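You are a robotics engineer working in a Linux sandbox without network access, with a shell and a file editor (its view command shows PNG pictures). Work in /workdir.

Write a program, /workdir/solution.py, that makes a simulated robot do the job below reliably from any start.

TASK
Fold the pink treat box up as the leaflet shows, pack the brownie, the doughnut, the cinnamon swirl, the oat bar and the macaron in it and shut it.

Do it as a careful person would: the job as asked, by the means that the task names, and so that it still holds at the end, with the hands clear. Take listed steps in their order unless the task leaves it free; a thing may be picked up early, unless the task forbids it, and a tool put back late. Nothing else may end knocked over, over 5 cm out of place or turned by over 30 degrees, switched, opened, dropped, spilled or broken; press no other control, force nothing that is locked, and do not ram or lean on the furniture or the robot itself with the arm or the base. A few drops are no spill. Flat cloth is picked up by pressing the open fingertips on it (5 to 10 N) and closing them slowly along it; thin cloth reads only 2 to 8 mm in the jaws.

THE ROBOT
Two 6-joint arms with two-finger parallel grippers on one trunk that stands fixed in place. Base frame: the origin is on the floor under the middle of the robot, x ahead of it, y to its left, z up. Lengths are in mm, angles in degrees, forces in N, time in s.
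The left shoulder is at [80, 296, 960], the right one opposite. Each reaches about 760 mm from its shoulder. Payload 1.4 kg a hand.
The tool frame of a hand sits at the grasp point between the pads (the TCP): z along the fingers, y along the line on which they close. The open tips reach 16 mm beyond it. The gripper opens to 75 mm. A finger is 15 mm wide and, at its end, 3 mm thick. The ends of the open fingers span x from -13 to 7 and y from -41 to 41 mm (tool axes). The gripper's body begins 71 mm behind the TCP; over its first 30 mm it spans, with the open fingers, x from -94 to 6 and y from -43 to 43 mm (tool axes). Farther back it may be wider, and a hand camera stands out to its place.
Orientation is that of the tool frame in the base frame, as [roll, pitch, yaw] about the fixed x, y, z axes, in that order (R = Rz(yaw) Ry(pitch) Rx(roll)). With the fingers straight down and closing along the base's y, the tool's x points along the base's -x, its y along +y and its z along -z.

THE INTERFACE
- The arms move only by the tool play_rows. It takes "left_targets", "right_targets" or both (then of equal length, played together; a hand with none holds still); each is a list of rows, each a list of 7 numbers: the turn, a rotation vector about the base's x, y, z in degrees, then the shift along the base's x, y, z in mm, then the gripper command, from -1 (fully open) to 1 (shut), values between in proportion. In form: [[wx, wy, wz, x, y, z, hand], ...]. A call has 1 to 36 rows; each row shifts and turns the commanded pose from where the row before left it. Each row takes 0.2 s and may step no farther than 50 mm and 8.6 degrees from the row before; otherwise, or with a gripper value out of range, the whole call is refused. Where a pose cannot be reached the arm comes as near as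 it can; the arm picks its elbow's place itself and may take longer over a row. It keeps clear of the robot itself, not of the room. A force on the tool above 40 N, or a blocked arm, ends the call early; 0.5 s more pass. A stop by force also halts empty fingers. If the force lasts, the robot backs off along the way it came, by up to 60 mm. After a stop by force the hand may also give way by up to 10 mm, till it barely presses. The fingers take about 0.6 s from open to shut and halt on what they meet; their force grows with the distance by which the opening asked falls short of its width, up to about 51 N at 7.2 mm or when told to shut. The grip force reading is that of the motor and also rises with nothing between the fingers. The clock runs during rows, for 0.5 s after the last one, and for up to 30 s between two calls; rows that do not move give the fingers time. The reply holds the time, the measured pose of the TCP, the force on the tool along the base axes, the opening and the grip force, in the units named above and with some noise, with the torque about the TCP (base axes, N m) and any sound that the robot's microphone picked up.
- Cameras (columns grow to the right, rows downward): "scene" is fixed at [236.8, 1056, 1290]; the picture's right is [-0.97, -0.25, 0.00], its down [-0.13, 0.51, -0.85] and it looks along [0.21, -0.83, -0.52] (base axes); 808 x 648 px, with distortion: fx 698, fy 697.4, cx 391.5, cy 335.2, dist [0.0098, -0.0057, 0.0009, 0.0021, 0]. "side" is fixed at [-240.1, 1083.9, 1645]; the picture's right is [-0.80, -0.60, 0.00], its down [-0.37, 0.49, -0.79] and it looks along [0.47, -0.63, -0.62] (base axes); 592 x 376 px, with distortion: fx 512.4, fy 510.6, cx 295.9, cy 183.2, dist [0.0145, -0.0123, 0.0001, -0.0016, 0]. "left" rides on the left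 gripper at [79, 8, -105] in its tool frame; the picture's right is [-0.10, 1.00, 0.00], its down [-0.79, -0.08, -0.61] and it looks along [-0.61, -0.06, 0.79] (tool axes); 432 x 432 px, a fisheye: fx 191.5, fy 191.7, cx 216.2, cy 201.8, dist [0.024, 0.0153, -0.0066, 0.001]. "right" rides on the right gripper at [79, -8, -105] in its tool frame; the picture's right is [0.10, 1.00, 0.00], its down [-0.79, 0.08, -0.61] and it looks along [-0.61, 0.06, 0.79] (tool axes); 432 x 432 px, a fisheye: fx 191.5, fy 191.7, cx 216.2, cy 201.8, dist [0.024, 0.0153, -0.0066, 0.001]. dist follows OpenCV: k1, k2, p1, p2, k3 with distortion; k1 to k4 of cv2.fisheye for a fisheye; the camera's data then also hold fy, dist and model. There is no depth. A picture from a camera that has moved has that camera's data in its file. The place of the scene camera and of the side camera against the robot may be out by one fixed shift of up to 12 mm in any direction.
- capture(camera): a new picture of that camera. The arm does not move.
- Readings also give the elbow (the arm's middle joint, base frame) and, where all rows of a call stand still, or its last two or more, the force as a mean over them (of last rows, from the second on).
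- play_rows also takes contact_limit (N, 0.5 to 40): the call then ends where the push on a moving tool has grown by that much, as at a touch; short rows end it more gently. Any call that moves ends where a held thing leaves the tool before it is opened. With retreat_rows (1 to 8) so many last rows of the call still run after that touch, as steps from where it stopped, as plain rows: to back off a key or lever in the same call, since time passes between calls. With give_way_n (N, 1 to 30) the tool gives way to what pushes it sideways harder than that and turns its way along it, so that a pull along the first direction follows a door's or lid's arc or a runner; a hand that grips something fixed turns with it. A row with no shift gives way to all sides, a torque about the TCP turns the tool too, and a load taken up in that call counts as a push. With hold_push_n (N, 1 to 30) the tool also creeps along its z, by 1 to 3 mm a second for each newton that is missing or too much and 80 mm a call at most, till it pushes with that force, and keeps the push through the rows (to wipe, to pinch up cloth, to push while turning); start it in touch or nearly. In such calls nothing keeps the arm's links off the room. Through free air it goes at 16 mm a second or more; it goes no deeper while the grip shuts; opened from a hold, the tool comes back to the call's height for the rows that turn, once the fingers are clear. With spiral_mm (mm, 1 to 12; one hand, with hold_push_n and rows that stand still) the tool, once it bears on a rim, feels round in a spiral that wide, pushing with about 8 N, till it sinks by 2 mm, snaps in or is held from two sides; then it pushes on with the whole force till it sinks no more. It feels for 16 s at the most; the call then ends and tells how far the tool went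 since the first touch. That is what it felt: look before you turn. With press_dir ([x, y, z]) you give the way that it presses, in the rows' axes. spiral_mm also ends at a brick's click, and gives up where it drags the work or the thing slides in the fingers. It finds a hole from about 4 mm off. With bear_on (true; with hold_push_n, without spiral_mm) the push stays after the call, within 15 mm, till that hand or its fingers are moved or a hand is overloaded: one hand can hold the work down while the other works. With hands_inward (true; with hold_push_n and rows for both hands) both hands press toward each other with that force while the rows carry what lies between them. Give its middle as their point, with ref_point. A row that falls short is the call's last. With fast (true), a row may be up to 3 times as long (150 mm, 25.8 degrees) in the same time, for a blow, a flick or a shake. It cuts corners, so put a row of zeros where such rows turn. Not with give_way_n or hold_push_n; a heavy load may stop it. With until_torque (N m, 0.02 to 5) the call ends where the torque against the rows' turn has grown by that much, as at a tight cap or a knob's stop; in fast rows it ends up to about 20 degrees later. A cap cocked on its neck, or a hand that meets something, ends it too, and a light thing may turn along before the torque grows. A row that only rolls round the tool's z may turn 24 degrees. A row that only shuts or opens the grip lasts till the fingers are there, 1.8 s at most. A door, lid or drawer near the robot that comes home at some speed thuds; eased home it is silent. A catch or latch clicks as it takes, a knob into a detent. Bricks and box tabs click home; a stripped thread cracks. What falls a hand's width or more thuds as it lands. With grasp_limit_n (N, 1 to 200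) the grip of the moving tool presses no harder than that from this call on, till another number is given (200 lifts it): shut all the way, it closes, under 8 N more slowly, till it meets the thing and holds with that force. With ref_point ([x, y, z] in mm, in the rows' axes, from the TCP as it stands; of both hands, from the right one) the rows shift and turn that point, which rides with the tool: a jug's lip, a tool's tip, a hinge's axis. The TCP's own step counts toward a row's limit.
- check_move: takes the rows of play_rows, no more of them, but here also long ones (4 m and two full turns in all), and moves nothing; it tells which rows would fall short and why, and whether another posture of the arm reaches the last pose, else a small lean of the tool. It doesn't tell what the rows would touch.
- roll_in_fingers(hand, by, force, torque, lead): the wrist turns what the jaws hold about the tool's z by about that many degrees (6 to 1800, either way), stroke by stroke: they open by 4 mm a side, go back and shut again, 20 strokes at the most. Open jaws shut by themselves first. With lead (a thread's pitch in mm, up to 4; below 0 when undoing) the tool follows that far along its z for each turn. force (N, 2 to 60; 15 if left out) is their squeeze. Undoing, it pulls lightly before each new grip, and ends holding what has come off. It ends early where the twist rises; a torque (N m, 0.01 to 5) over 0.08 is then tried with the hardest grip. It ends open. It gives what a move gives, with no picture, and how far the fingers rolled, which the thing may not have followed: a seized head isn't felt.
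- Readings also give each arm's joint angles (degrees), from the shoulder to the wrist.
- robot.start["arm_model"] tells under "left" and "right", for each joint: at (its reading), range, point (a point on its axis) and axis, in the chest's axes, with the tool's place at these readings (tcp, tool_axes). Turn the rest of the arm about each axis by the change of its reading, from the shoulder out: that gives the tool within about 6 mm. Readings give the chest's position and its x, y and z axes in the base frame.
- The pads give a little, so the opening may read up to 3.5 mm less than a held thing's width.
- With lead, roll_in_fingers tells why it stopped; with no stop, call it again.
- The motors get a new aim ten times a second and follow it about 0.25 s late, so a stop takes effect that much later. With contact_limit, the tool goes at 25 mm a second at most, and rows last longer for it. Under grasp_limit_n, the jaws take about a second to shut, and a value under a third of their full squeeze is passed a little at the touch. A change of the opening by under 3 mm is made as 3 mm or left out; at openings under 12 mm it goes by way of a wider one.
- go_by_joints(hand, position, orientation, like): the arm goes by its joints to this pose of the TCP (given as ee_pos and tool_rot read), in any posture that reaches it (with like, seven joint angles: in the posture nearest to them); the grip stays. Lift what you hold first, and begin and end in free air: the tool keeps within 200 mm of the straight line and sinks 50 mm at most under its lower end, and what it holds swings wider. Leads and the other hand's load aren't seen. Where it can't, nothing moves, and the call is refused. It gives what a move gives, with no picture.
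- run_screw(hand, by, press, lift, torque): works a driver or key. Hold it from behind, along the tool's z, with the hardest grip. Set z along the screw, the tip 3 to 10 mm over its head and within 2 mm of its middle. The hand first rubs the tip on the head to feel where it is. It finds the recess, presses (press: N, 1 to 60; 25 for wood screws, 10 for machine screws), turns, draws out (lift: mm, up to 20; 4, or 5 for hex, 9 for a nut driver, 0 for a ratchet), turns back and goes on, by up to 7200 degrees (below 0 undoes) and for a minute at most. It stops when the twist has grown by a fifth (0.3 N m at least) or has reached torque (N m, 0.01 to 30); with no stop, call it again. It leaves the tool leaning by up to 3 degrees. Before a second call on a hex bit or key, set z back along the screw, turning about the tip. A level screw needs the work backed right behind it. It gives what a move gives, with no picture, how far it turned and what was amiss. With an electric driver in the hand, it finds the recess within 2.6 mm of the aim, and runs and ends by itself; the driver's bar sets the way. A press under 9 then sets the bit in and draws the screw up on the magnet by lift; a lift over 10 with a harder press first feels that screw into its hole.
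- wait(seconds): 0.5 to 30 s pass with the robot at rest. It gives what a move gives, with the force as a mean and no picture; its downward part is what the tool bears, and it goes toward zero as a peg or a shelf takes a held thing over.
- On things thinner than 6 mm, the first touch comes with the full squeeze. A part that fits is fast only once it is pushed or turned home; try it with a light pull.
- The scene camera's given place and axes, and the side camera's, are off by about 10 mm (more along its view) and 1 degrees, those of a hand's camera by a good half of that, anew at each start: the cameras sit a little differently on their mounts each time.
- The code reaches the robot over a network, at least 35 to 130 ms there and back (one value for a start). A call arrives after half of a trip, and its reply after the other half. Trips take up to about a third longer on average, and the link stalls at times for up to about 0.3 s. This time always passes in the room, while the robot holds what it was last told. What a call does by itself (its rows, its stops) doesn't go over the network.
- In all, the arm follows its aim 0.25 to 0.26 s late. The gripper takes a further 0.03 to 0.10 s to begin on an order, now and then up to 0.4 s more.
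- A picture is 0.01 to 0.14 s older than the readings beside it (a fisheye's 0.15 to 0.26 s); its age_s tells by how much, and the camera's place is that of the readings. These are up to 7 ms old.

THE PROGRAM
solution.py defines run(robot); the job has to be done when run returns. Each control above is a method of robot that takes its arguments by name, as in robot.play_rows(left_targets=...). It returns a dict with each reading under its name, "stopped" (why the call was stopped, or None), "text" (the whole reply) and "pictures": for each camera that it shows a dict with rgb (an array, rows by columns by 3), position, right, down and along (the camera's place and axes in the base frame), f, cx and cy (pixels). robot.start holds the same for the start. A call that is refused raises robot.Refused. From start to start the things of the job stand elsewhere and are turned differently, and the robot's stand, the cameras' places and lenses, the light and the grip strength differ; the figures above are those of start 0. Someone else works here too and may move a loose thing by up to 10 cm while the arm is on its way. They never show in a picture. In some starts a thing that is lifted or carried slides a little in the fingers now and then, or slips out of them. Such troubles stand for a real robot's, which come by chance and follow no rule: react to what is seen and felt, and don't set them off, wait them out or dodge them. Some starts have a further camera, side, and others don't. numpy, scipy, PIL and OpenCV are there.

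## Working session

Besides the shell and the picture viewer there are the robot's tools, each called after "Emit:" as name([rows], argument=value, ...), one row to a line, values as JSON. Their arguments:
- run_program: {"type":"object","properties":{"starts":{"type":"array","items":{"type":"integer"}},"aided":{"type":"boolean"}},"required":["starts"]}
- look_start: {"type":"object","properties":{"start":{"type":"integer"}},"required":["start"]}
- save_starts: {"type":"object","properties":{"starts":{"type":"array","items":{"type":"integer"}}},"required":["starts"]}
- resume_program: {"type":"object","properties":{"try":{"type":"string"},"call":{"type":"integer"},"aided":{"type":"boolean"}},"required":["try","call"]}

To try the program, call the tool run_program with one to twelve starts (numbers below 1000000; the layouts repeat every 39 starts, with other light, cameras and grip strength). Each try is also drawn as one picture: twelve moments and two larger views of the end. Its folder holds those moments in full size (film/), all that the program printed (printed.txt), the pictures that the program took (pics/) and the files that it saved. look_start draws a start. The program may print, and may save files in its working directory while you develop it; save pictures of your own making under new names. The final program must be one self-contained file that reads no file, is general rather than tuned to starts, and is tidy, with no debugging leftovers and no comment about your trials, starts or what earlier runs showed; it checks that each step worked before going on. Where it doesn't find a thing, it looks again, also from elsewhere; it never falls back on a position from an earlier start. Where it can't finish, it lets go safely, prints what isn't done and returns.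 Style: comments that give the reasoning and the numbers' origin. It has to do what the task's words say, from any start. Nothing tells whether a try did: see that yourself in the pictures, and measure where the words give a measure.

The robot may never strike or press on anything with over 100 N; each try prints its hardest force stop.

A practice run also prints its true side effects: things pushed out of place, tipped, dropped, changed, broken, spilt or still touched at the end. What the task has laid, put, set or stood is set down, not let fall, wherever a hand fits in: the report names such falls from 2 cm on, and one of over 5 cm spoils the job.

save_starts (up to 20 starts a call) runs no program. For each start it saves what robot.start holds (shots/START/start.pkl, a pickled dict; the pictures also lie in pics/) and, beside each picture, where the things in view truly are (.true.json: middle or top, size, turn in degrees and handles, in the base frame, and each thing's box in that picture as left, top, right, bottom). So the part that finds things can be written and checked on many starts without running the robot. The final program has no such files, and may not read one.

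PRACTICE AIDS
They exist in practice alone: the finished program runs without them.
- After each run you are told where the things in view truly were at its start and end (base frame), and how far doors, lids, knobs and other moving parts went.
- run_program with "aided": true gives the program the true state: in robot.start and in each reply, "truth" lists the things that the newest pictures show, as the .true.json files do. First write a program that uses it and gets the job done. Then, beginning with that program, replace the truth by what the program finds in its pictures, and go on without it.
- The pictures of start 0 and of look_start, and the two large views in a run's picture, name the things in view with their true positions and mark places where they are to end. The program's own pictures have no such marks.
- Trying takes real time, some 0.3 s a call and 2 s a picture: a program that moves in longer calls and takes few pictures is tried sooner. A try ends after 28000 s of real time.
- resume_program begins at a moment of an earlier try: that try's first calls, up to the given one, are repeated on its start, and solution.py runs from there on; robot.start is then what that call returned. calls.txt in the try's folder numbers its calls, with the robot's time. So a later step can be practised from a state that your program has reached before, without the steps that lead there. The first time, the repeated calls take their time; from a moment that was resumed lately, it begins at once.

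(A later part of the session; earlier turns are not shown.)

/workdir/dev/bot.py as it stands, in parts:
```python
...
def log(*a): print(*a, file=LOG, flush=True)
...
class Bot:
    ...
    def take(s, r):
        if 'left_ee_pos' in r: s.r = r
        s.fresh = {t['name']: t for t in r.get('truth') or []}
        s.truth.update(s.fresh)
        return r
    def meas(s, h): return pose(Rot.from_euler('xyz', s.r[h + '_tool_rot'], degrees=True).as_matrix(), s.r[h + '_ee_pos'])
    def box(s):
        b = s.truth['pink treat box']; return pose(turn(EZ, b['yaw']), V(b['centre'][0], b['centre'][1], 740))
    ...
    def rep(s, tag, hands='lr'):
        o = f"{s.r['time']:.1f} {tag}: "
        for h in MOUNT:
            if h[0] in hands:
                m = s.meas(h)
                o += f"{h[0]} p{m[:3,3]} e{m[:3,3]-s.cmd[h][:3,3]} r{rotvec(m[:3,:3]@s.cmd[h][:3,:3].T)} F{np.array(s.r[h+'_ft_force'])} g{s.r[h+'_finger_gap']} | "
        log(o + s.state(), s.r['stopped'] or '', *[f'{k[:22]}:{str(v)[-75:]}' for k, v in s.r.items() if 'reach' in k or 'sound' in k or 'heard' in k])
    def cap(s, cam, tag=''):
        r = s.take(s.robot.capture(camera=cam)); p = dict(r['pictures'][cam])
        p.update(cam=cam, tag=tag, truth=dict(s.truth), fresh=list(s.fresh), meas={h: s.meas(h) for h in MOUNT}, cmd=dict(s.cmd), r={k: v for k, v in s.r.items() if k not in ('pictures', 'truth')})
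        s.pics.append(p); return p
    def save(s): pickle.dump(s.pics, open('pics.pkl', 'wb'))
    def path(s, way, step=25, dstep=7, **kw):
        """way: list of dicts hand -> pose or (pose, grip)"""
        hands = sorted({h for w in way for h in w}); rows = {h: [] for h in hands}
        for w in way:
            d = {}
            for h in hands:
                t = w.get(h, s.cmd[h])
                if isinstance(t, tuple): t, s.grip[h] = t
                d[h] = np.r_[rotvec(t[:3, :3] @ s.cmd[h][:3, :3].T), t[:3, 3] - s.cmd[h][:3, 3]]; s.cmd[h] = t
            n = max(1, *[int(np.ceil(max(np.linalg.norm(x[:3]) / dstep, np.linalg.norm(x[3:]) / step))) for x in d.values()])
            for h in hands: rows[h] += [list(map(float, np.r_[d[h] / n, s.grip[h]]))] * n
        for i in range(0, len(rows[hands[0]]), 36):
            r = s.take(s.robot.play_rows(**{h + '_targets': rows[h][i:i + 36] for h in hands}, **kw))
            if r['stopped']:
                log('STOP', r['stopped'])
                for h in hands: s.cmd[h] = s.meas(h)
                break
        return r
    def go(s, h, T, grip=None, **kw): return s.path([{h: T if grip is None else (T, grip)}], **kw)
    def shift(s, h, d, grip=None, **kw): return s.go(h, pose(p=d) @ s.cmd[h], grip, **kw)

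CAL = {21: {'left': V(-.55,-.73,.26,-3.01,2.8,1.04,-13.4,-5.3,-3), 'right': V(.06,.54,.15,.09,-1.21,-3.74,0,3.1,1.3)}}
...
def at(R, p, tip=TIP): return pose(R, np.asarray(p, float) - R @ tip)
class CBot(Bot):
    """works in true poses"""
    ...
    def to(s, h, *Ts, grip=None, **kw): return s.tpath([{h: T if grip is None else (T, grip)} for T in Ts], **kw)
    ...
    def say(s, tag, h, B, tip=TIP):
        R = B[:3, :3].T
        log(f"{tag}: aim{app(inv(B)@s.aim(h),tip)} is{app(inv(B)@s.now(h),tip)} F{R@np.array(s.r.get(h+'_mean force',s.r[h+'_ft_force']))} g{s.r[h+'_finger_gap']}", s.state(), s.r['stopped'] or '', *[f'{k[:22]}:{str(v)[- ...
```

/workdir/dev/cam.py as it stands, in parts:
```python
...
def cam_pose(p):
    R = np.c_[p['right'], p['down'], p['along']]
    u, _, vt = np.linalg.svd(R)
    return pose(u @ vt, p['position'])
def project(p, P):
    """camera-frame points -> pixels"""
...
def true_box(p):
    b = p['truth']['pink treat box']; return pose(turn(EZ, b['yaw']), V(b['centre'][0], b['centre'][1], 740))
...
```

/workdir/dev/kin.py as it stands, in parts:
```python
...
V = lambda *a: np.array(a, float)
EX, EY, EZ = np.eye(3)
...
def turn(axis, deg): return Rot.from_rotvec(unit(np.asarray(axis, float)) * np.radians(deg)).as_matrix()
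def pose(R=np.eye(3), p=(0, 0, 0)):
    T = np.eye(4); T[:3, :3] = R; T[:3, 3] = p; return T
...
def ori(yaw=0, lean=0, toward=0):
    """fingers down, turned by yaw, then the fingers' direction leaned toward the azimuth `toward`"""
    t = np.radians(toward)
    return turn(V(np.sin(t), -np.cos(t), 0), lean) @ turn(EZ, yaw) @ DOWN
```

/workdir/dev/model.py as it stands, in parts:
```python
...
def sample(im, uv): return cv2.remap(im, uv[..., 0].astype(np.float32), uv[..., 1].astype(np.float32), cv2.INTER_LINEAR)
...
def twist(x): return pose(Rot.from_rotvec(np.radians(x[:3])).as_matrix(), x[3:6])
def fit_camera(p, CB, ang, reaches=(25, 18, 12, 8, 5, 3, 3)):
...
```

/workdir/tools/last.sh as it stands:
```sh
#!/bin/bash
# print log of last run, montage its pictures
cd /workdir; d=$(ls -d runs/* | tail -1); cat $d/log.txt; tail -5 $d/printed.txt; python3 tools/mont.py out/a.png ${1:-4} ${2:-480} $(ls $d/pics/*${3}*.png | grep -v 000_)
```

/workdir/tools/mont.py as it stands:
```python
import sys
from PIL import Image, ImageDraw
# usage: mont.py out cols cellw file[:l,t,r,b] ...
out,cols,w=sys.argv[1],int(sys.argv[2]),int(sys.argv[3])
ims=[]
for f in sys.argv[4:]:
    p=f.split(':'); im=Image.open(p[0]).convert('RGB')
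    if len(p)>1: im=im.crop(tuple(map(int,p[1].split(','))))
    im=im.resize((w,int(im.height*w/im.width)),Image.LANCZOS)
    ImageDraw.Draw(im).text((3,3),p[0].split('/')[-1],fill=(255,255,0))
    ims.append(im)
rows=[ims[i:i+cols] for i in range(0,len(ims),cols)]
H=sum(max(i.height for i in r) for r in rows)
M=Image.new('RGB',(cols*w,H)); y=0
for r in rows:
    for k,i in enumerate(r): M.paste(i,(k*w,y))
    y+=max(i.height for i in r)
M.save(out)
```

View /workdir/out/a.png

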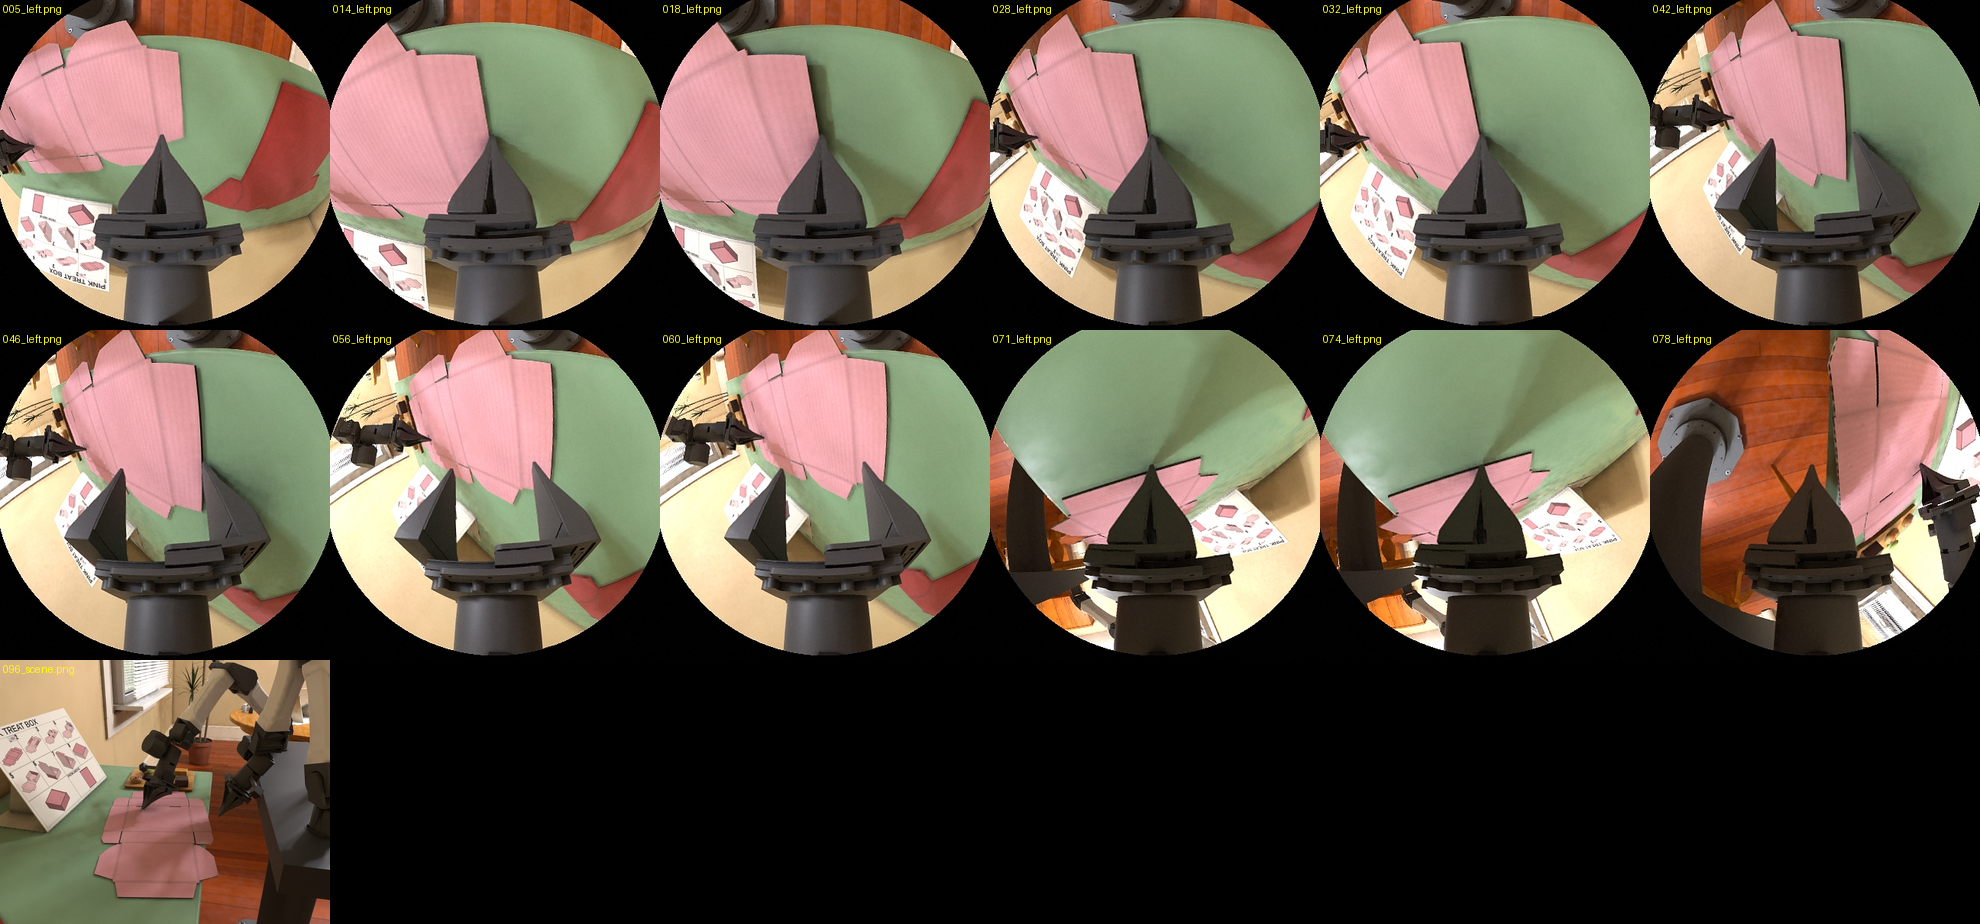

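```bash
cd /workdir
python3 - <<'E'
s=open('/workdir/dev/bot.py').read()
s=s.replace("""            if r['stopped']:
                log('STOP', r['stopped'])""","""            if r['stopped'] or any('out of reach' in k for k in r):
                log('STOP', r['stopped'], [v for k, v in r.items() if 'out of reach' in k])""")
s=s.replace("if 'reach' in k or 'sound' in k or 'heard' in k","if 'sound' in k or 'heard' in k")
open('/workdir/dev/bot.py','w').write(s)
E
cat > solution.py <<'E'
import sys; sys.path.insert(0,'/workdir/dev')
from bot import *
def run(robot):
    b=CBot(robot,CAL[21]); B=b.box(); L,R='left','right'
    Rl=ori(-90,0,0); tip=V(0,3,16)
    b.to(L,B@at(Rl,(-165,50,120)),grip=1)
    Rr=ori(120,25,60)
    b.to(R,B@at(Rr,(50,-50,100)),B@at(Rr,(50,-50,15)),grip=1)
    b.to(R,B@at(Rr,(50,-50,-8)),step=5); b.say('hold',R,B)
    B=b.box()
    b.to(L,B@at(Rl,(-160,50,20),tip),B@at(Rl,(-160,50,-1),tip)); b.say('dn',L,B,tip)
    for x in (-150,-146,-142):
        b.to(L,B@at(Rl,(x,50,-1),tip)); b.say('in',L,B,tip)
    b.cap(L)
    for a in (5,10,20,30,45,60):
        r=45-a/6
        b.to(L,B@at(Rl,(-96.5-r*np.cos(np.radians(a)),50,r*np.sin(np.radians(a))),tip),step=3); b.say(f'arc{a}',L,B,tip)
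    b.cap(L)
    Rl=ori(-90,20,0)
    for x in (-110,-98,-85,-70,-55):
        b.to(L,B@at(Rl,(x,50,25),tip),step=6); b.say('push',L,B,tip)
        b.to(L,B@at(Rl,(-150,50,25),tip),step=10); b.say('free',L,B,tip)
    b.cap('scene')
    for t in (3,20):
        b.take(robot.wait(seconds=t)); b.say('wait',R,B)
    b.cap(L)
    b.save()
E
```

```text
(no output)
```

Emit:
run_program(starts=[21], aided=true)

```text
start 21: the program ran to its end; ended at 70 s after 29 calls; force stops 0; side effects: treat box is still touched; picture: runs/007_start21/film.png
truly, at the start (base frame, mm): pink treat box middle [437.0, 117.0, 741.0], turned 7.0 degrees; brownie middle [404.0, -128.0, 766.0], turned -83.0 degrees; pink treat box inside top [437.0, 119.0, 743.0], turned 7.0 degrees; doughnut middle [489.0, -124.0, 763.0], turned -87.0 degrees; cinnamon swirl middle [574.0, -121.0, 763.0], turned -47.0 degrees; oat bar middle [432.0, -230.0, 763.0], turned 0.0 degrees; macaron middle [552.0, -225.0, 764.0], turned -87.0 degrees; pink treat box left side middle [315.0, 102.0, 741.0], turned to 0.0 degrees (shut 90.0, open 0.0); pink treat box left front ear middle [328.0, -2.0, 741.0], turned to -0.0 degrees (shut 90.0, open 0.0); pink treat box left back ear middle [303.0, 206.0, 741.0], turned to 0.0 degrees (shut 90.0, open 0.0); pink treat box front wall middle [450.0, 12.0, 741.0], turned to -0.0 degrees (shut 90.0, open 0.0); pink treat box wall top middle [454.0, -18.0, 741.0], turned to -0.0 degrees (shut 90.0, open 0.0); pink treat box back wall middle [425.0, 222.0, 741.0], turned to -0.0 degrees (shut 90.0, open 0.0); pink treat box inner wall middle [457.0, -47.0, 741.0], turned to -0.0 degrees (shut 90.0, open 0.0); serving board middle [490.0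, -180.0, 746.0], turned -87.0 degrees; pink treat box left lid wing middle [301.0, 311.0, 741.0], turned to 0.0 degrees (shut 90.0, open 0.0)
truly, at the end (base frame, mm): pink treat box middle [444.0, 121.0, 741.0], turned 7.0 degrees; brownie middle [404.0, -128.0, 766.0], turned -83.0 degrees; pink treat box inside top [443.0, 123.0, 743.0], turned 7.0 degrees; doughnut middle [489.0, -124.0, 763.0], turned -87.0 degrees; cinnamon swirl middle [574.0, -121.0, 763.0], turned -47.0 degrees; oat bar middle [432.0, -230.0, 763.0], turned 0.0 degrees; macaron middle [552.0, -225.0, 764.0], turned -87.0 degrees; pink treat box front wall middle [456.0, 16.0, 742.0], turned to 0.0 degrees (shut 90.0, open 0.0); pink treat box left side middle [321.0, 107.0, 742.0], turned to 1.0 degrees (shut 90.0, open 0.0); pink treat box left back ear middle [309.0, 211.0, 742.0], turned to 0.0 degrees (shut 90.0, open 0.0); pink treat box wall top middle [460.0, -13.0, 742.0], turned to -0.0 degrees (shut 90.0, open 0.0); pink treat box right front ear middle [578.0, 32.0, 742.0], turned to 0.0 degrees (shut 90.0, open 0.0); pink treat box right side middle [566.0, 136.0, 742.0], turned to 0.0 degrees (shut 90.0, open 0.0); pink treat box inner wall middle [463.0, -43.0, 742.0], turned to -0.0 degrees (shut 90.0, open 0.0); pink treat box left front ear middle [334.0, 2.0, 742.0], turned to 0.0 degrees (shut 90.0, open 0.0); pink treat box back wall middle [431.0, 226.0, 741.0], turned to -0.0 degrees (shut 90.0, open 0.0)
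truly, parts that move: pink treat box left side turns from 90 (shut) to 0 (open) degrees: 0 at the start, 0 to 1 on the way, 1 at the end; pink treat box left front ear turns from 90 (shut) to 0 (open) degrees: -0 at the start, -0 to -0 on the way, 0 at the end; pink treat box left back ear turns from 90 (shut) to 0 (open) degrees: 0 at the start, 0 to 0 on the way, 0 at the end; pink treat box front wall turns from 90 (shut) to 0 (open) degrees: -0 at the start, -0 to -0 on the way, 0 at the end; pink treat box wall top turns from 90 (shut) to 0 (open) degrees: -0 at the start, -0 to -0 on the way, -0 at the end; pink treat box back wall turns from 90 (shut) to 0 (open) degrees: -0 at the start, -0 to -0 on the way, -0 at the end; pink treat box inner wall turns from 90 (shut) to 0 (open) degrees: -0 at the start, -0 to -0 on the way, -0 at the end; pink treat box left lid wing turns from 90 (shut) to 0 (open) degrees: 0 at the start, 0 to 0 on the way, 0 at the end
```

```bash
/workdir/tools/last.sh 4 400
```

```text
hold: aim[ 50. -50.  -8.] is[ 51.8 -50.1   1.1] F[-3.6 -2.5 12.6] g0.0 box 439,119,741,7,t0  
dn: aim[-160.   50.   -1.] is[-160.9   50.1   -1.1] F[-0.4  0.   1.4] g0.0 box 440,119,741,7,t0  
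in: aim[-150.   50.   -1.] is[-151.4   50.8   -2.1] F[-1.7  0.6  1. ] g0.0 box 440,119,741,7,t0  
in: aim[-146.   50.   -1.] is[-149.1   51.    -2.3] F[-2.7  0.2  1.4] g0.0 box 440,119,742,7,t0  
in: aim[-142.   50.   -1.] is[-146.4   52.5   -2.3] F[-3.9  0.9  2.8] g0.0 box 442,120,741,7,t0  
arc5: aim[-140.5   50.     3.8] is[-144.6   51.6    1.6] F[ 0.  -0.5 -1.5] g0.0 box 443,121,741,7,t0 LS=1 
arc10: aim[-139.2   50.     7.5] is[-141.    48.5    5.7] F[-1.6 -0.7 -0.7] g0.0 box 443,121,741,7,t0 LS=1 
arc20: aim[-135.7   50.    14.3] is[-136.9   48.9   13. ] F[ 0.5 -0.5 -1.8] g0.0 box 443,121,741,7,t0 LS=1 
arc30: aim[-131.1   50.    20. ] is[-136.8   48.8   13.1] F[-0.6 -0.7 -1.1] g0.0 box 443,121,741,7,t0 LS=1 
arc45: aim[-123.    50.    26.5] is[-136.7   48.8   13.1] F[-0.1 -0.6 -0.8] g0.0 box 443,121,741,7,t0 LS=1 
arc60: aim[-114.    50.    30.3] is[-136.    48.6   13.4] F[-0.2  0.4 -0.5] g0.0 box 443,121,741,7,t0 LS=1 
push: aim[-110.   50.   25.] is[-131.9   48.9    8.5] F[ 0.9 -0.5 -1.5] g0.0 box 443,121,741,7,t0 LS=1 
free: aim[-150.   50.   25.] is[-170.3   48.1    7.7] F[ 0.9 -1.9 -1.4] g0.0 box 443,121,741,7,t0 LS=1 
push: aim[-98.  50.  25.] is[-119.1   49.3    9.1] F[-0.9  0.   0.1] g0.0 box 443,121,741,7,t0 LS=1 
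free: aim[-150.   50.   25.] is[-172.2   47.9    8.2] F[ 1.7 -0.9 -2.1] g0.0 box 443,121,741,7,t0 LS=1 
push: aim[-85.  50.  25.] is[-105.3   49.2    9.4] F[-1.8  1.   0.9] g0.0 box 443,121,741,7,t0 LS=1 
free: aim[-150.   50.   25.] is[-170.6   47.2    8.2] F[ 0.5 -1.7  0. ] g0.0 box 443,121,741,7,t0 LS=1 
push: aim[-70.  50.  25.] is[-91.6  48.1  10. ] F[-1.3  1.1  1.4] g0.0 box 443,121,741,7,t0 LS=1 
free: aim[-150.   50.   25.] is[-172.2   47.4    9.1] F[ 1.  -0.6 -1.2] g0.0 box 443,121,741,7,t0 LS=1 
push: aim[-55.  50.  25.] is[-76.   49.6   9.8] F[ 1.2 -1.  -1.1] g0.0 box 443,121,741,7,t0 LS=1 
free: aim[-150.   50.   25.] is[-172.2   47.3    8.7] F[ 0.6 -0.4 -1.2] g0.0 box 443,121,741,7,t0 LS=1 
wait: aim[ 47.8 -51.7  -8. ] is[ 52.9 -50.    1.4] F[-2.7 -1.6  9.6] g0.0 box 443,121,741,7,t0 LS=1 
wait: aim[ 47.8 -51.7  -8. ] is[ 53.1 -49.9   1.1] F[-2.7 -1.5  9.5] g0.0 box 444,121,741,7,t0 LS=1 
```

```bash
cd /workdir && python3 - <<'E'
s=open('/workdir/dev/bot.py').read()
s=s.replace("""        if 'left_ee_pos' in r: s.r = r
""","""        if 'left_ee_pos' in r: s.r = r
        for k, v in r.items():
            if not (k.startswith(('left_', 'right_', 'chest')) or 'joints allow' in k or k in ('stopped', 'text', 'time', 'truth', 'pictures', 'arm_model', 'taken')): log('  !', k, ':', v)
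""")
s=s.replace("any('out of reach' in k for k in r):\n                log('STOP', r['stopped'], [v for k, v in r.items() if 'out of reach' in k])","any(' hand ' in k for k in r):\n                log('STOP', r['stopped'])")
open('/workdir/dev/bot.py','w').write(s)
E
cat > solution.py <<'E'
import sys; sys.path.insert(0,'/workdir/dev')
from bot import *
def run(robot):
    b=CBot(robot,CAL[21]); B=b.box(); L,R='left','right'
    Rl=ori(-70,25,-20); tip=V(0,3,16)
    b.to(L,B@at(Rl,(-165,65,120)),grip=1)
    Rr=ori(60,20,60)
    b.to(R,B@at(Rr,(70,-60,100)),B@at(Rr,(70,-60,15)),grip=1)
    b.to(R,B@at(Rr,(68,-62,-8)),step=5); b.say('hold',R,B)
    B=b.box()
    b.to(L,B@at(Rl,(-165,65,20),tip),B@at(Rl,(-165,65,-12),tip)); b.say('dn',L,B,tip)
    for x in (-150,-144):
        b.to(L,B@at(Rl,(x,65,-12),tip)); b.say('in',L,B,tip)
    b.cap(L)
    for a in (-8,0,10,20,30,45,60):
        r=42-a/6
        b.to(L,B@at(Rl,(-96.5-r*np.cos(np.radians(a)),65,r*np.sin(np.radians(a))),tip),step=3); b.say(f'arc{a}',L,B,tip)
    b.cap(L)
    for x in (-98,-85,-70,-55):
        b.to(L,B@at(Rl,(x,65,22),tip),step=6); b.say('push',L,B,tip)
        b.to(L,B@at(Rl,(-150,65,22),tip),step=10); b.say('free',L,B,tip)
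    b.cap('scene')
    for t in (3,20):
        b.take(robot.wait(seconds=t)); b.say('wait',R,B)
    b.cap(L)
    b.save()
E
```

```text
(no output)
```

Emit:
run_program(starts=[21], aided=true)

```text
start 21: the program ran to its end; ended at 66 s after 27 calls; force stops 0; side effects: treat box is still touched; picture: runs/008_start21/film.png
truly, at the start (base frame, mm): pink treat box middle [437.0, 117.0, 741.0], turned 7.0 degrees; brownie middle [404.0, -128.0, 766.0], turned -83.0 degrees; pink treat box inside top [437.0, 119.0, 743.0], turned 7.0 degrees; doughnut middle [489.0, -124.0, 763.0], turned -87.0 degrees; cinnamon swirl middle [574.0, -121.0, 763.0], turned -47.0 degrees; oat bar middle [432.0, -230.0, 763.0], turned 0.0 degrees; macaron middle [552.0, -225.0, 764.0], turned -87.0 degrees; pink treat box left side middle [315.0, 102.0, 741.0], turned to 0.0 degrees (shut 90.0, open 0.0); pink treat box left front ear middle [328.0, -2.0, 741.0], turned to -0.0 degrees (shut 90.0, open 0.0); pink treat box left back ear middle [303.0, 206.0, 741.0], turned to 0.0 degrees (shut 90.0, open 0.0); pink treat box front wall middle [450.0, 12.0, 741.0], turned to -0.0 degrees (shut 90.0, open 0.0); pink treat box wall top middle [454.0, -18.0, 741.0], turned to -0.0 degrees (shut 90.0, open 0.0); pink treat box back wall middle [425.0, 222.0, 741.0], turned to -0.0 degrees (shut 90.0, open 0.0); pink treat box inner wall middle [457.0, -47.0, 741.0], turned to -0.0 degrees (shut 90.0, open 0.0); serving board middle [490.0, -180.0, 746.0], turned -87.0 degrees; pink treat box left lid wing middle [301.0, 311.0, 741.0], turned to 0.0 degrees (shut 90.0, open 0.0)
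truly, at the end (base frame, mm): pink treat box middle [441.0, 121.0, 741.0], turned 5.0 degrees; brownie middle [404.0, -128.0, 766.0], turned -83.0 degrees; pink treat box inside top [441.0, 122.0, 743.0], turned 5.0 degrees; doughnut middle [489.0, -124.0, 763.0], turned -87.0 degrees; cinnamon swirl middle [574.0, -121.0, 763.0], turned -47.0 degrees; oat bar middle [432.0, -230.0, 763.0], turned 0.0 degrees; macaron middle [552.0, -225.0, 764.0], turned -87.0 degrees; pink treat box left back ear middle [309.0, 214.0, 742.0], turned to 0.0 degrees (shut 90.0, open 0.0); pink treat box right front ear middle [573.0, 27.0, 742.0], turned to 0.0 degrees (shut 90.0, open 0.0); pink treat box front wall middle [451.0, 15.0, 742.0], turned to 0.0 degrees (shut 90.0, open 0.0); pink treat box left side middle [319.0, 110.0, 742.0], turned to 1.1 degrees (shut 90.0, open 0.0); pink treat box right side middle [564.0, 131.0, 742.0], turned to 0.0 degrees (shut 90.0, open 0.0); pink treat box wall top middle [453.0, -15.0, 742.0], turned to -0.0 degrees (shut 90.0, open 0.0); pink treat box inner wall middle [456.0, -44.0, 742.0], turned to -0.0 degrees (shut 90.0, open 0.0); pink treat box left lid wing middle [311.0, 319.0, 742.0], turned to 0.0 degrees (shut 90.0, open 0.0); pink treat box left front ear middle [328.0, 5.0, 742.0], turned to 0.0 degrees (shut 90.0, open 0.0)
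truly, parts that move: pink treat box left side turns from 90 (shut) to 0 (open) degrees: 0 at the start, 0 to 3.3 on the way, 1.1 at the end; pink treat box left front ear turns from 90 (shut) to 0 (open) degrees: -0 at the start, -0 to -0 on the way, 0 at the end; pink treat box left back ear turns from 90 (shut) to 0 (open) degrees: 0 at the start, 0 to 0 on the way, 0 at the end; pink treat box front wall turns from 90 (shut) to 0 (open) degrees: -0 at the start, -0 to -0 on the way, 0 at the end; pink treat box wall top turns from 90 (shut) to 0 (open) degrees: -0 at the start, -0 to -0 on the way, -0 at the end; pink treat box back wall turns from 90 (shut) to 0 (open) degrees: -0 at the start, -0.1 to -0 on the way, -0 at the end; pink treat box inner wall turns from 90 (shut) to 0 (open) degrees: -0 at the start, -0 to -0 on the way, -0 at the end; pink treat box left lid wing turns from 90 (shut) to 0 (open) degrees: 0 at the start, 0 to 0 on the way, 0 at the end
```

```bash
/workdir/tools/last.sh 4 400
```

```text
UNREACH right [ 37.6  75.4  13.8  73.2   9.7 -27.9] -10.723813974627546
UNREACH right [ 37.6  84.4  13.8  64.2   9.7 -27.9] -3.2615458000306603
UNREACH right [ 37.6  86.9  13.8  61.7   9.7 -27.9] -1.0395694541643934
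hold: aim[ 66.2 -63.1  -8.1] is[ 65.2 -63.5   1.6] F[-3.  -1.4  9.9] g0.0 box 437,117,741,7,t0  
dn: aim[-165.   65.  -12.] is[-166.4   65.4  -12.6] F[ 0.1 -0.9  1.7] g0.0 box 437,117,741,7,t0  
in: aim[-150.   65.  -12.] is[-150.9   65.4  -11.7] F[-1.6  0.5  1.1] g0.0 box 437,117,741,7,t0  
in: aim[-144.   65.  -12.] is[-149.6   66.7  -13.7] F[-3.7  1.2  2.2] g0.0 box 438,117,741,7,t0  
arc-8: aim[-139.4   65.    -6. ] is[-146.8   69.9   -9.3] F[-1.6  1.  -2.3] g0.0 box 440,119,742,6,t0 LS=3 
arc0: aim[-138.5   65.    -0. ] is[-146.1   69.2   -2.6] F[-1.1 -0.5 -2.4] g0.0 box 440,119,742,6,t0 LS=3 
arc10: aim[-136.2   65.     7. ] is[-139.    64.9    6.2] F[ 0.4  0.3 -1. ] g0.0 box 441,120,741,5,t0 LS=1 
arc20: aim[-132.8   65.    13.2] is[-133.3   64.7   13.3] F[-0.1 -0.5 -0.4] g0.0 box 441,120,741,5,t0 LS=1 
arc30: aim[-128.5   65.    18.5] is[-128.7   65.    18.8] F[-0.4 -0.1 -1.2] g0.0 box 441,120,741,5,t0 LS=1 
arc45: aim[-120.9   65.    24.4] is[-121.6   65.8   24.8] F[-0.6 -0.6 -0.9] g0.0 box 441,120,741,5,t0 LS=1 
arc60: aim[-112.5   65.    27.7] is[-113.   66.   28.] F[ 0.7  0.1 -1.8] g0.0 box 441,120,741,5,t0 LS=1 
push: aim[-98.  65.  22.] is[-99.2  67.   21.9] F[-2.1  0.8  0.5] g0.0 box 441,120,741,5,t0 LS=1 
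free: aim[-150.   65.   22.] is[-149.5   65.3   20.5] F[-0.7 -0.9 -1.1] g0.0 box 441,120,741,5,t0 LS=1 
push: aim[-85.  65.  22.] is[-85.4  64.1  22.2] F[-1.2 -0.3  0.1] g0.0 box 441,120,741,5,t0 LS=1 
free: aim[-150.   65.   22.] is[-151.1   63.4   22.5] F[-0.2 -1.2 -1.2] g0.0 box 441,120,741,5,t0 LS=1 
push: aim[-70.  65.  22.] is[-70.   63.3  22.6] F[-1.3  0.6  1.3] g0.0 box 441,120,741,5,t0 LS=1 
free: aim[-150.   65.   22.] is[-149.4   62.7   21.4] F[ 1.2 -1.8 -0.8] g0.0 box 441,120,741,5,t0 LS=1 
push: aim[-55.  65.  22.] is[-54.8  65.1  21.6] F[-1.4 -0.1 -0.5] g0.0 box 441,120,741,5,t0 LS=1 
free: aim[-150.   65.   22.] is[-149.8   64.2   20.3] F[ 0.8 -1.  -1. ] g0.0 box 441,120,741,5,t0 LS=1 
wait: aim[ 66.2 -63.1  -8.1] is[ 66.4 -61.5   1.9] F[-1.2 -0.7 10.5] g0.0 box 441,121,741,5,t0 LS=1 
wait: aim[ 66.2 -63.1  -8.1] is[ 66.5 -61.7   2. ] F[-1.1 -0.8 10.3] g0.0 box 441,121,741,5,t0 LS=1 
```

```bash
cd /workdir && cat > solution.py <<'E'
import sys; sys.path.insert(0,'/workdir/dev')
from bot import *
def run(robot):
    b=CBot(robot,CAL[21]); B=b.box(); L,R='left','right'
    # support function of the fingers
    for g,yaw,lean,tw,tip in [(1,0,0,0,V(0,0,16)),(1,-90,15,0,V(0,-2,16)),(1,-90,35,0,V(0,-2,16)),(1,-90,55,0,V(0,-2,16)),(1,-90,65,0,V(0,-2,16)),(-1,-90,65,0,V(0,-40,16)),(-1,-90,35,0,V(0,-40,16)),(1,0,20,0,V(6,0,16)),(1,0,40,0,V(6,0,16)),(1,90,35,0,V(0,2,16)),(1,90,55,0,V(0,2,16)),(1,90,20,-90,V(-6,0,16)),(1,90,40,-90,V(-6,0,16))]:
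        Rl=ori(yaw,lean,tw); xy=(80,200) if tw==0 else (0,200)
        b.to(L,B@at(Rl,(*xy,40),tip),B@at(Rl,(*xy,14),tip),grip=g)
        for z in np.arange(12,-6,-1.5):
            b.to(L,B@at(Rl,(*xy,z),tip))
            if b.r['left_ft_force'][2]>3.5: break
        b.say(f'{g} {yaw} {lean} {tw}',L,B,tip); b.cap(L,(g,yaw,lean,tw))
        b.to(L,B@at(Rl,(*xy,40),tip))
    Rl=ori(-90,35,0); tip=V(0,-37.5,16); B=b.box()
    b.to(L,B@at(ori(),(-100,150,120)),B@at(Rl,(-165,65,60),tip),grip=-1)
    Rr=ori(50,25,50)
    b.to(R,B@at(Rr,(60,-60,80)),B@at(Rr,(60,-60,15)),grip=1)
    b.to(R,B@at(Rr,(58,-62,-8)),step=5); b.say('hold',R,B)
    b.cap(L); B=b.box()
    b.to(L,B@at(Rl,(-165,65,20),tip),B@at(Rl,(-165,65,-12),tip)); b.say('dn',L,B,tip)
    for x in (-150,-146):
        b.to(L,B@at(Rl,(x,65,-12),tip)); b.say('in',L,B,tip)
    for a in (-8,0,10,20,30,45,60):
        r=44-a/5
        b.to(L,B@at(Rl,(-96.5-r*np.cos(np.radians(a)),65,r*np.sin(np.radians(a))),tip),step=3); b.say(f'arc{a}',L,B,tip)
    b.cap(L)
    Rl=ori(-90,20,0)
    for x in (-98,-85,-70,-55):
        b.to(L,B@at(Rl,(x,65,22),tip),step=6); b.say('push',L,B,tip)
        b.to(L,B@at(Rl,(-150,65,40),tip),step=10); b.say('free',L,B,tip)
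    b.cap('scene')
    for t in (3,20):
        b.take(robot.wait(seconds=t)); b.say('wait',R,B)
    b.cap(L)
    b.save()
E
```

```text
(no output)
```

Emit:
run_program(starts=[21], aided=true)

```text
start 21: the program ran to its end; ended at 231 s after 208 calls; force stops 0; side effects: treat box is still touched; picture: runs/009_start21/film.png
truly, at the start (base frame, mm): pink treat box middle [437.0, 117.0, 741.0], turned 7.0 degrees; brownie middle [404.0, -128.0, 766.0], turned -83.0 degrees; pink treat box inside top [437.0, 119.0, 743.0], turned 7.0 degrees; doughnut middle [489.0, -124.0, 763.0], turned -87.0 degrees; cinnamon swirl middle [574.0, -121.0, 763.0], turned -47.0 degrees; oat bar middle [432.0, -230.0, 763.0], turned 0.0 degrees; macaron middle [552.0, -225.0, 764.0], turned -87.0 degrees; pink treat box left side middle [315.0, 102.0, 741.0], turned to 0.0 degrees (shut 90.0, open 0.0); pink treat box left front ear middle [328.0, -2.0, 741.0], turned to -0.0 degrees (shut 90.0, open 0.0); pink treat box left back ear middle [303.0, 206.0, 741.0], turned to 0.0 degrees (shut 90.0, open 0.0); pink treat box front wall middle [450.0, 12.0, 741.0], turned to -0.0 degrees (shut 90.0, open 0.0); pink treat box wall top middle [454.0, -18.0, 741.0], turned to -0.0 degrees (shut 90.0, open 0.0); pink treat box back wall middle [425.0, 222.0, 741.0], turned to -0.0 degrees (shut 90.0, open 0.0); pink treat box inner wall middle [457.0, -47.0, 741.0], turned to -0.0 degrees (shut 90.0, open 0.0); serving board middle [490.0, -180.0, 746.0], turned -87.0 degrees; pink treat box left lid wing middle [301.0, 311.0, 741.0], turned to 0.0 degrees (shut 90.0, open 0.0)
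truly, at the end (base frame, mm): pink treat box middle [450.0, 126.0, 742.0], turned 2.0 degrees; brownie middle [404.0, -128.0, 766.0], turned -83.0 degrees; pink treat box inside top [450.0, 128.0, 743.0], turned 2.0 degrees; doughnut middle [489.0, -124.0, 763.0], turned -87.0 degrees; cinnamon swirl middle [574.0, -121.0, 763.0], turned -47.0 degrees; oat bar middle [432.0, -230.0, 763.0], turned 0.0 degrees; macaron middle [552.0, -225.0, 764.0], turned -87.0 degrees; pink treat box front wall middle [454.0, 20.0, 742.0], turned to 0.9 degrees (shut 90.0, open 0.0); pink treat box right front ear middle [577.0, 25.0, 742.0], turned to 1.2 degrees (shut 90.0, open 0.0); pink treat box left side middle [327.0, 122.0, 742.0], turned to -0.0 degrees (shut 90.0, open 0.0); pink treat box left back ear middle [324.0, 227.0, 742.0], turned to 0.2 degrees (shut 90.0, open 0.0); pink treat box wall top middle [455.0, -9.0, 742.0], turned to 0.0 degrees (shut 90.0, open 0.0); pink treat box right side middle [574.0, 130.0, 742.0], turned to 0.0 degrees (shut 90.0, open 0.0); pink treat box inner wall middle [456.0, -39.0, 743.0], turned to 0.0 degrees (shut 90.0, open 0.0); pink treat box back wall middle [447.0, 232.0, 741.0], turned to -0.0 degrees (shut 90.0, open 0.0); pink treat box left front ear middle [331.0, 17.0, 742.0], turned to 1.3 degrees (shut 90.0, open 0.0)
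truly, parts that move: pink treat box left side turns from 90 (shut) to 0 (open) degrees: 0 at the start, 0 to 8.6 on the way, -0 at the end; pink treat box left front ear turns from 90 (shut) to 0 (open) degrees: -0 at the start, -0 to 1.3 on the way, 1.3 at the end; pink treat box left back ear turns from 90 (shut) to 0 (open) degrees: 0 at the start, 0 to 0.2 on the way, 0.2 at the end; pink treat box front wall turns from 90 (shut) to 0 (open) degrees: -0 at the start, -0 to 2.2 on the way, 0.9 at the end; pink treat box wall top turns from 90 (shut) to 0 (open) degrees: -0 at the start, -0 to -0 on the way, 0 at the end; pink treat box back wall turns from 90 (shut) to 0 (open) degrees: -0 at the start, -1.4 to -0 on the way, -0 at the end; pink treat box inner wall turns from 90 (shut) to 0 (open) degrees: -0 at the start, -0 to -0 on the way, 0 at the end; pink treat box left lid wing turns from 90 (shut) to 0 (open) degrees: 0 at the start, 0 to 0 on the way, 0 at the end
```

```bash
/workdir/tools/last.sh 4 400; cat > /tmp/c.py <<'E'
import sys,glob; sys.path.insert(0,'/workdir/dev')
from model import *
import pickle
P=pickle.load(open(sorted(glob.glob('/workdir/runs/*'))[-1]+'/pics.pkl','rb'))
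np.set_printoptions(precision=2)
for p in P:
    if not p['tag']: continue
    CB,m=fit_camera(p,inv(cam_pose(p))@true_box(p),{})
    M=pose(p=(-5.6,2.63,2.23))@inv(p['meas']['left'])@cam_pose(p)@twist(V(-.65,-.02,-.07,0,0,0))
    T=inv(CB)@inv(M); d=-T[2,:3]
    print(p['tag'],d,'support',round(T[2,3]-3,1),np.median(abs(m[5][m[4]>0])).round(2))
ims=[]
for p in (P[0],P[6]):
    Y,Z=np.meshgrid(np.arange(-70,70,.2),np.arange(25,-70,-.2))
    uv=project(p,app(inv(M),np.stack([Y*0+6,Y,Z],-1))); im=sample(p['rgb'],uv)
    im[25::50]=(0,0,255); im[:,::50]=(0,0,255); ims.append(im)
save('/workdir/out/b.png',np.hstack(ims))
E
python3 /tmp/c.py
```

```text
1 0 0 0: aim[ 80. 200.  -3.] is[ 80.6 200.3   1.7] F[-0.  -0.2  5.5] g0.0 box 437,117,742,7,t0  
1 -90 15 0: aim[ 80. 200.  -3.] is[ 80.  199.1   0.9] F[-2.2  0.8  4.9] g0.0 box 437,117,742,7,t0  
1 -90 35 0: aim[ 80. 200.  -3.] is[ 83.4 198.4   0.8] F[-2.6  0.3  4.6] g0.0 box 439,118,742,7,t0  
1 -90 55 0: aim[ 80.  200.   -4.5] is[ 84.4 197.7   1. ] F[-1.8  0.   2.7] g0.0 box 439,118,742,7,t0  
1 -90 65 0: aim[ 80. 200.  -3.] is[ 83.  197.2   1.8] F[-2.2  1.7  5.3] g0.0 box 439,118,742,7,t0  
-1 -90 65 0: aim[ 80.  200.   -4.5] is[ 83.7 198.9   1.6] F[-1.6 -0.5  3.3] g74.9 box 440,118,742,6,t0  
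-1 -90 35 0: aim[ 80. 200.  -3.] is[ 82.1 199.3   1. ] F[-2.5 -0.9  3.8] g74.9 box 441,119,742,6,t0  
1 0 20 0: aim[ 80. 200.  -3.] is[ 81.9 198.4   1.4] F[-1.   0.2  3.8] g0.0 box 441,119,742,6,t0  
1 0 40 0: aim[ 80. 200.  -3.] is[ 83.4 198.5   1.5] F[-3.5 -0.3  6.7] g0.0 box 442,119,742,6,t0  
1 90 35 0: aim[ 80. 200.  -3.] is[ 83.7 198.3   1.1] F[-2.2  0.3  3.8] g0.0 box 443,119,742,5,t0  
1 90 55 0: aim[ 80.  200.   -4.5] is[ 84.1 199.4   1.4] F[-1.1 -1.   3. ] g0.0 box 443,119,742,5,t0  
1 90 20 -90: aim[ -0. 200.  -3.] is[  2. 199.   1.] F[-0.1  1.1  3.7] g0.0 box 443,119,742,5,t0  
1 90 40 -90: aim[ -0. 200.   3.] is[  2.4 199.5   5.3] F[-1.9  0.6  4.1] g0.0 box 443,119,742,5,t0  
hold: aim[ 58. -62.  -8.] is[ 58.  -61.9   1.4] F[-4.  -3.2 12.8] g0.0 box 443,119,741,5,t0  
dn: aim[-165.   65.  -12.] is[-162.4   64.8   -8.6] F[0.3 0.3 1.2] g74.5 box 443,119,741,5,t0  
in: aim[-150.   65.  -12.] is[-148.1   67.3   -8.7] F[-1.3  1.5  0. ] g74.5 box 443,119,741,5,t0  
in: aim[-146.   65.  -12.] is[-146.5   67.   -10.6] F[-2.7  0.6  1.1] g74.5 box 443,119,742,5,t0  
arc-8: aim[-141.7   65.    -6.3] is[-144.   69.   -7.] F[-0.7 -1.1 -3.8] g74.5 box 444,120,742,5,t0 LS=4 
arc0: aim[-140.5   65.     0. ] is[-143.3   69.7   -2.1] F[-1.1  0.4 -2.6] g74.5 box 445,122,742,4,t0 FW=0 LS=6 BW=-1 
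arc10: aim[-137.9   65.     7.3] is[-141.7   71.1    5.3] F[-1.7  0.7 -3.3] g74.5 box 449,124,743,3,t1 FW=1 RFE=1 LS=6 BW=-1 
arc20: aim[-134.1   65.    13.7] is[-139.8   72.3   10.5] F[-2.1  0.2 -3.7] g74.5 box 450,125,745,2,t2 FW=2 RFE=2 LS=9 BW=-1 
arc30: aim[-129.4   65.    19. ] is[-127.6   65.    19. ] F[ 0.3 -2.2 -0.8] g74.5 box 450,126,742,2,t0 FW=1 RFE=1 
arc45: aim[-121.2   65.    24.7] is[-117.6   64.4   25.8] F[-0.1 -0.3 -1.5] g74.5 box 450,126,742,2,t0 FW=1 RFE=1 
arc60: aim[-112.5   65.    27.7] is[-109.4   64.1   29.7] F[-1.1  0.9 -0.6] g74.5 box 450,126,742,2,t0 FW=1 RFE=1 
push: aim[-98.  65.  22.] is[-94.8  64.3  24.4] F[-2.   1.8  0.7] g74.5 box 450,126,742,2,t0 FW=1 RFE=1 
free: aim[-150.   65.   40.] is[-145.4   62.1   42. ] F[ 1.8 -1.6 -0.7] g74.5 box 450,126,742,2,t0 FW=1 LFE=1 RFE=1 
push: aim[-85.  65.  22.] is[-82.2  65.8  24. ] F[-1.3  1.1  0.6] g74.5 box 450,126,742,2,t0 FW=1 RFE=1 
free: aim[-150.   65.   40.] is[-145.5   64.9   39.6] F[ 0.5 -0.7 -1.4] g74.5 box 450,126,742,2,t0 FW=1 RFE=1 
push: aim[-70.  65.  22.] is[-65.5  65.1  24.9] F[-2.   0.6  1. ] g74.5 box 450,126,742,2,t0 FW=1 RFE=1 
free: aim[-150.   65.   40.] is[-144.2   63.5   40.6] F[ 1.1 -0.8 -0.4] g74.5 box 450,126,742,2,t0 FW=1 LFE=1 RFE=1 
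push: aim[-55.  65.  22.] is[-49.   64.5  24.5] F[-0.9  1.1  0. ] g74.5 box 450,126,742,2,t0 FW=1 RFE=1 
free: aim[-150.   65.   40.] is[-142.5   63.2   40.4] F[ 1.2 -1.5 -1.3] g74.5 box 450,126,742,2,t0 FW=1 LFE=1 RFE=1 
wait: aim[ 58. -62.  -8.] is[ 61.4 -58.8   1.8] F[-1.7 -1.6 11.2] g0.0 box 450,126,742,2,t0 FW=1 LFE=1 RFE=1 
wait: aim[ 58. -62.  -8.] is[ 61.5 -58.6   1.9] F[-1.7 -1.5 11.2] g0.0 box 450,126,742,2,t0 FW=1 LFE=1 RFE=1 
(1, 0, 0, 0) [ 0.01 -0.    1.  ] support 13.6 0.14
(1, -90, 15, 0) [ 0.01 -0.26  0.97] support 14.6 0.19
(1, -90, 35, 0) [ 0.01 -0.58  0.81] support 12.1 0.18
(1, -90, 55, 0) [-0.01 -0.82  0.57] support 9.3 0.1
(1, -90, 65, 0) [ 0.01 -0.91  0.41] support 5.8 0.1
(-1, -90, 65, 0) [ 0.01 -0.91  0.41] support 42.2 0.1
(-1, -90, 35, 0) [ 0.   -0.58  0.82] support 34.3 0.2
(1, 0, 20, 0) [0.34 0.   0.94] support 14.5 0.12
(1, 0, 40, 0) [0.64 0.01 0.77] support 14.8 0.11
(1, 90, 35, 0) [-0.02  0.58  0.82] support 12.5 0.12
(1, 90, 55, 0) [-0.    0.82  0.57] support 9.8 0.15
(1, 90, 20, -90) [-0.36 -0.01  0.93] support 15.4 0.24
(1, 90, 40, -90) [-0.65 -0.    0.76] support 18.8 0.23
```

View /workdir/out/b.png

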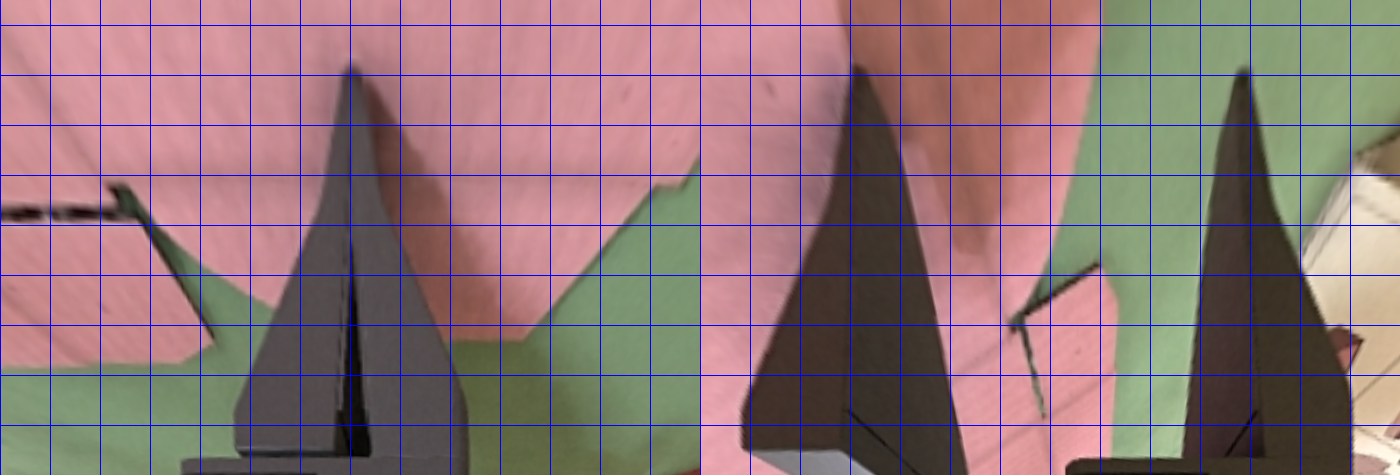

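```bash
cd /workdir
grep -n "STOP" -B2 -A3 dev/bot.py; cat > solution.py <<'E'
import sys; sys.path.insert(0,'/workdir/dev')
from bot import *
def run(robot):
    b=CBot(robot,CAL[21]); B=b.box(); L,R='left','right'
    b.state=lambda:''
    Rl=ori(-90,20,0); tip=V(0,-37.5,16)
    b.to(L,B@at(Rl,(-150,65,40),tip)); b.rep('a','l')
    for i in range(3):
        b.shift(L,(90.7,0,-18),step=6); b.rep('fw','l'); b.shift(L,(-90.7,0,18),step=10); b.rep('bk','l')
    for i in range(2):
        b.shift(L,(1.44,0,0),step=.0401); b.rep('tiny','l')
    for i in range(2):
        b.go(L,pose(turn(EZ,1.44)@b.cmd[L][:3,:3],b.cmd[L][:3,3]),dstep=.0401); b.rep('tinyrot','l')
    for i in range(3):
        b.to(L,B@at(Rl,(-60,65,22),tip),step=6); b.rep('fw','l'); b.to(L,B@at(Rl,(-150,65,40),tip),step=10); b.rep('bk','l')
    Rl=ori(0)
    b.to(L,B@at(Rl,(0,200,20)),grip=1); b.rep('over','l')
    for d in (5,12,20):
        b.shift(L,(0,0,-17-d),step=5); b.rep('press','l'); b.shift(L,(0,0,0)); b.rep('still','l'); b.shift(L,(0,0,17+d)); b.rep('up','l')
    Rr=ori(120,25,60); Rl=ori(-90,0,0); tip=V(0,3,16)
    b.to(L,B@at(Rl,(-160,50,30),tip))
    b.to(R,B@at(Rr,(50,-50,100)),B@at(Rr,(50,-50,15)),grip=1)
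    b.to(L,B@at(Rl,(-100,50,30),tip),step=5); b.rep('x')
    log(b.r['text'])
E
```

```text
49-            r = s.take(s.robot.play_rows(**{h + '_targets': rows[h][i:i + 36] for h in hands}, **kw))
50-            if r['stopped'] or any(' hand ' in k for k in r):
51:                log('STOP', r['stopped'])
52-                for h in hands: s.cmd[h] = s.meas(h)
53-                break
54-        return r
```

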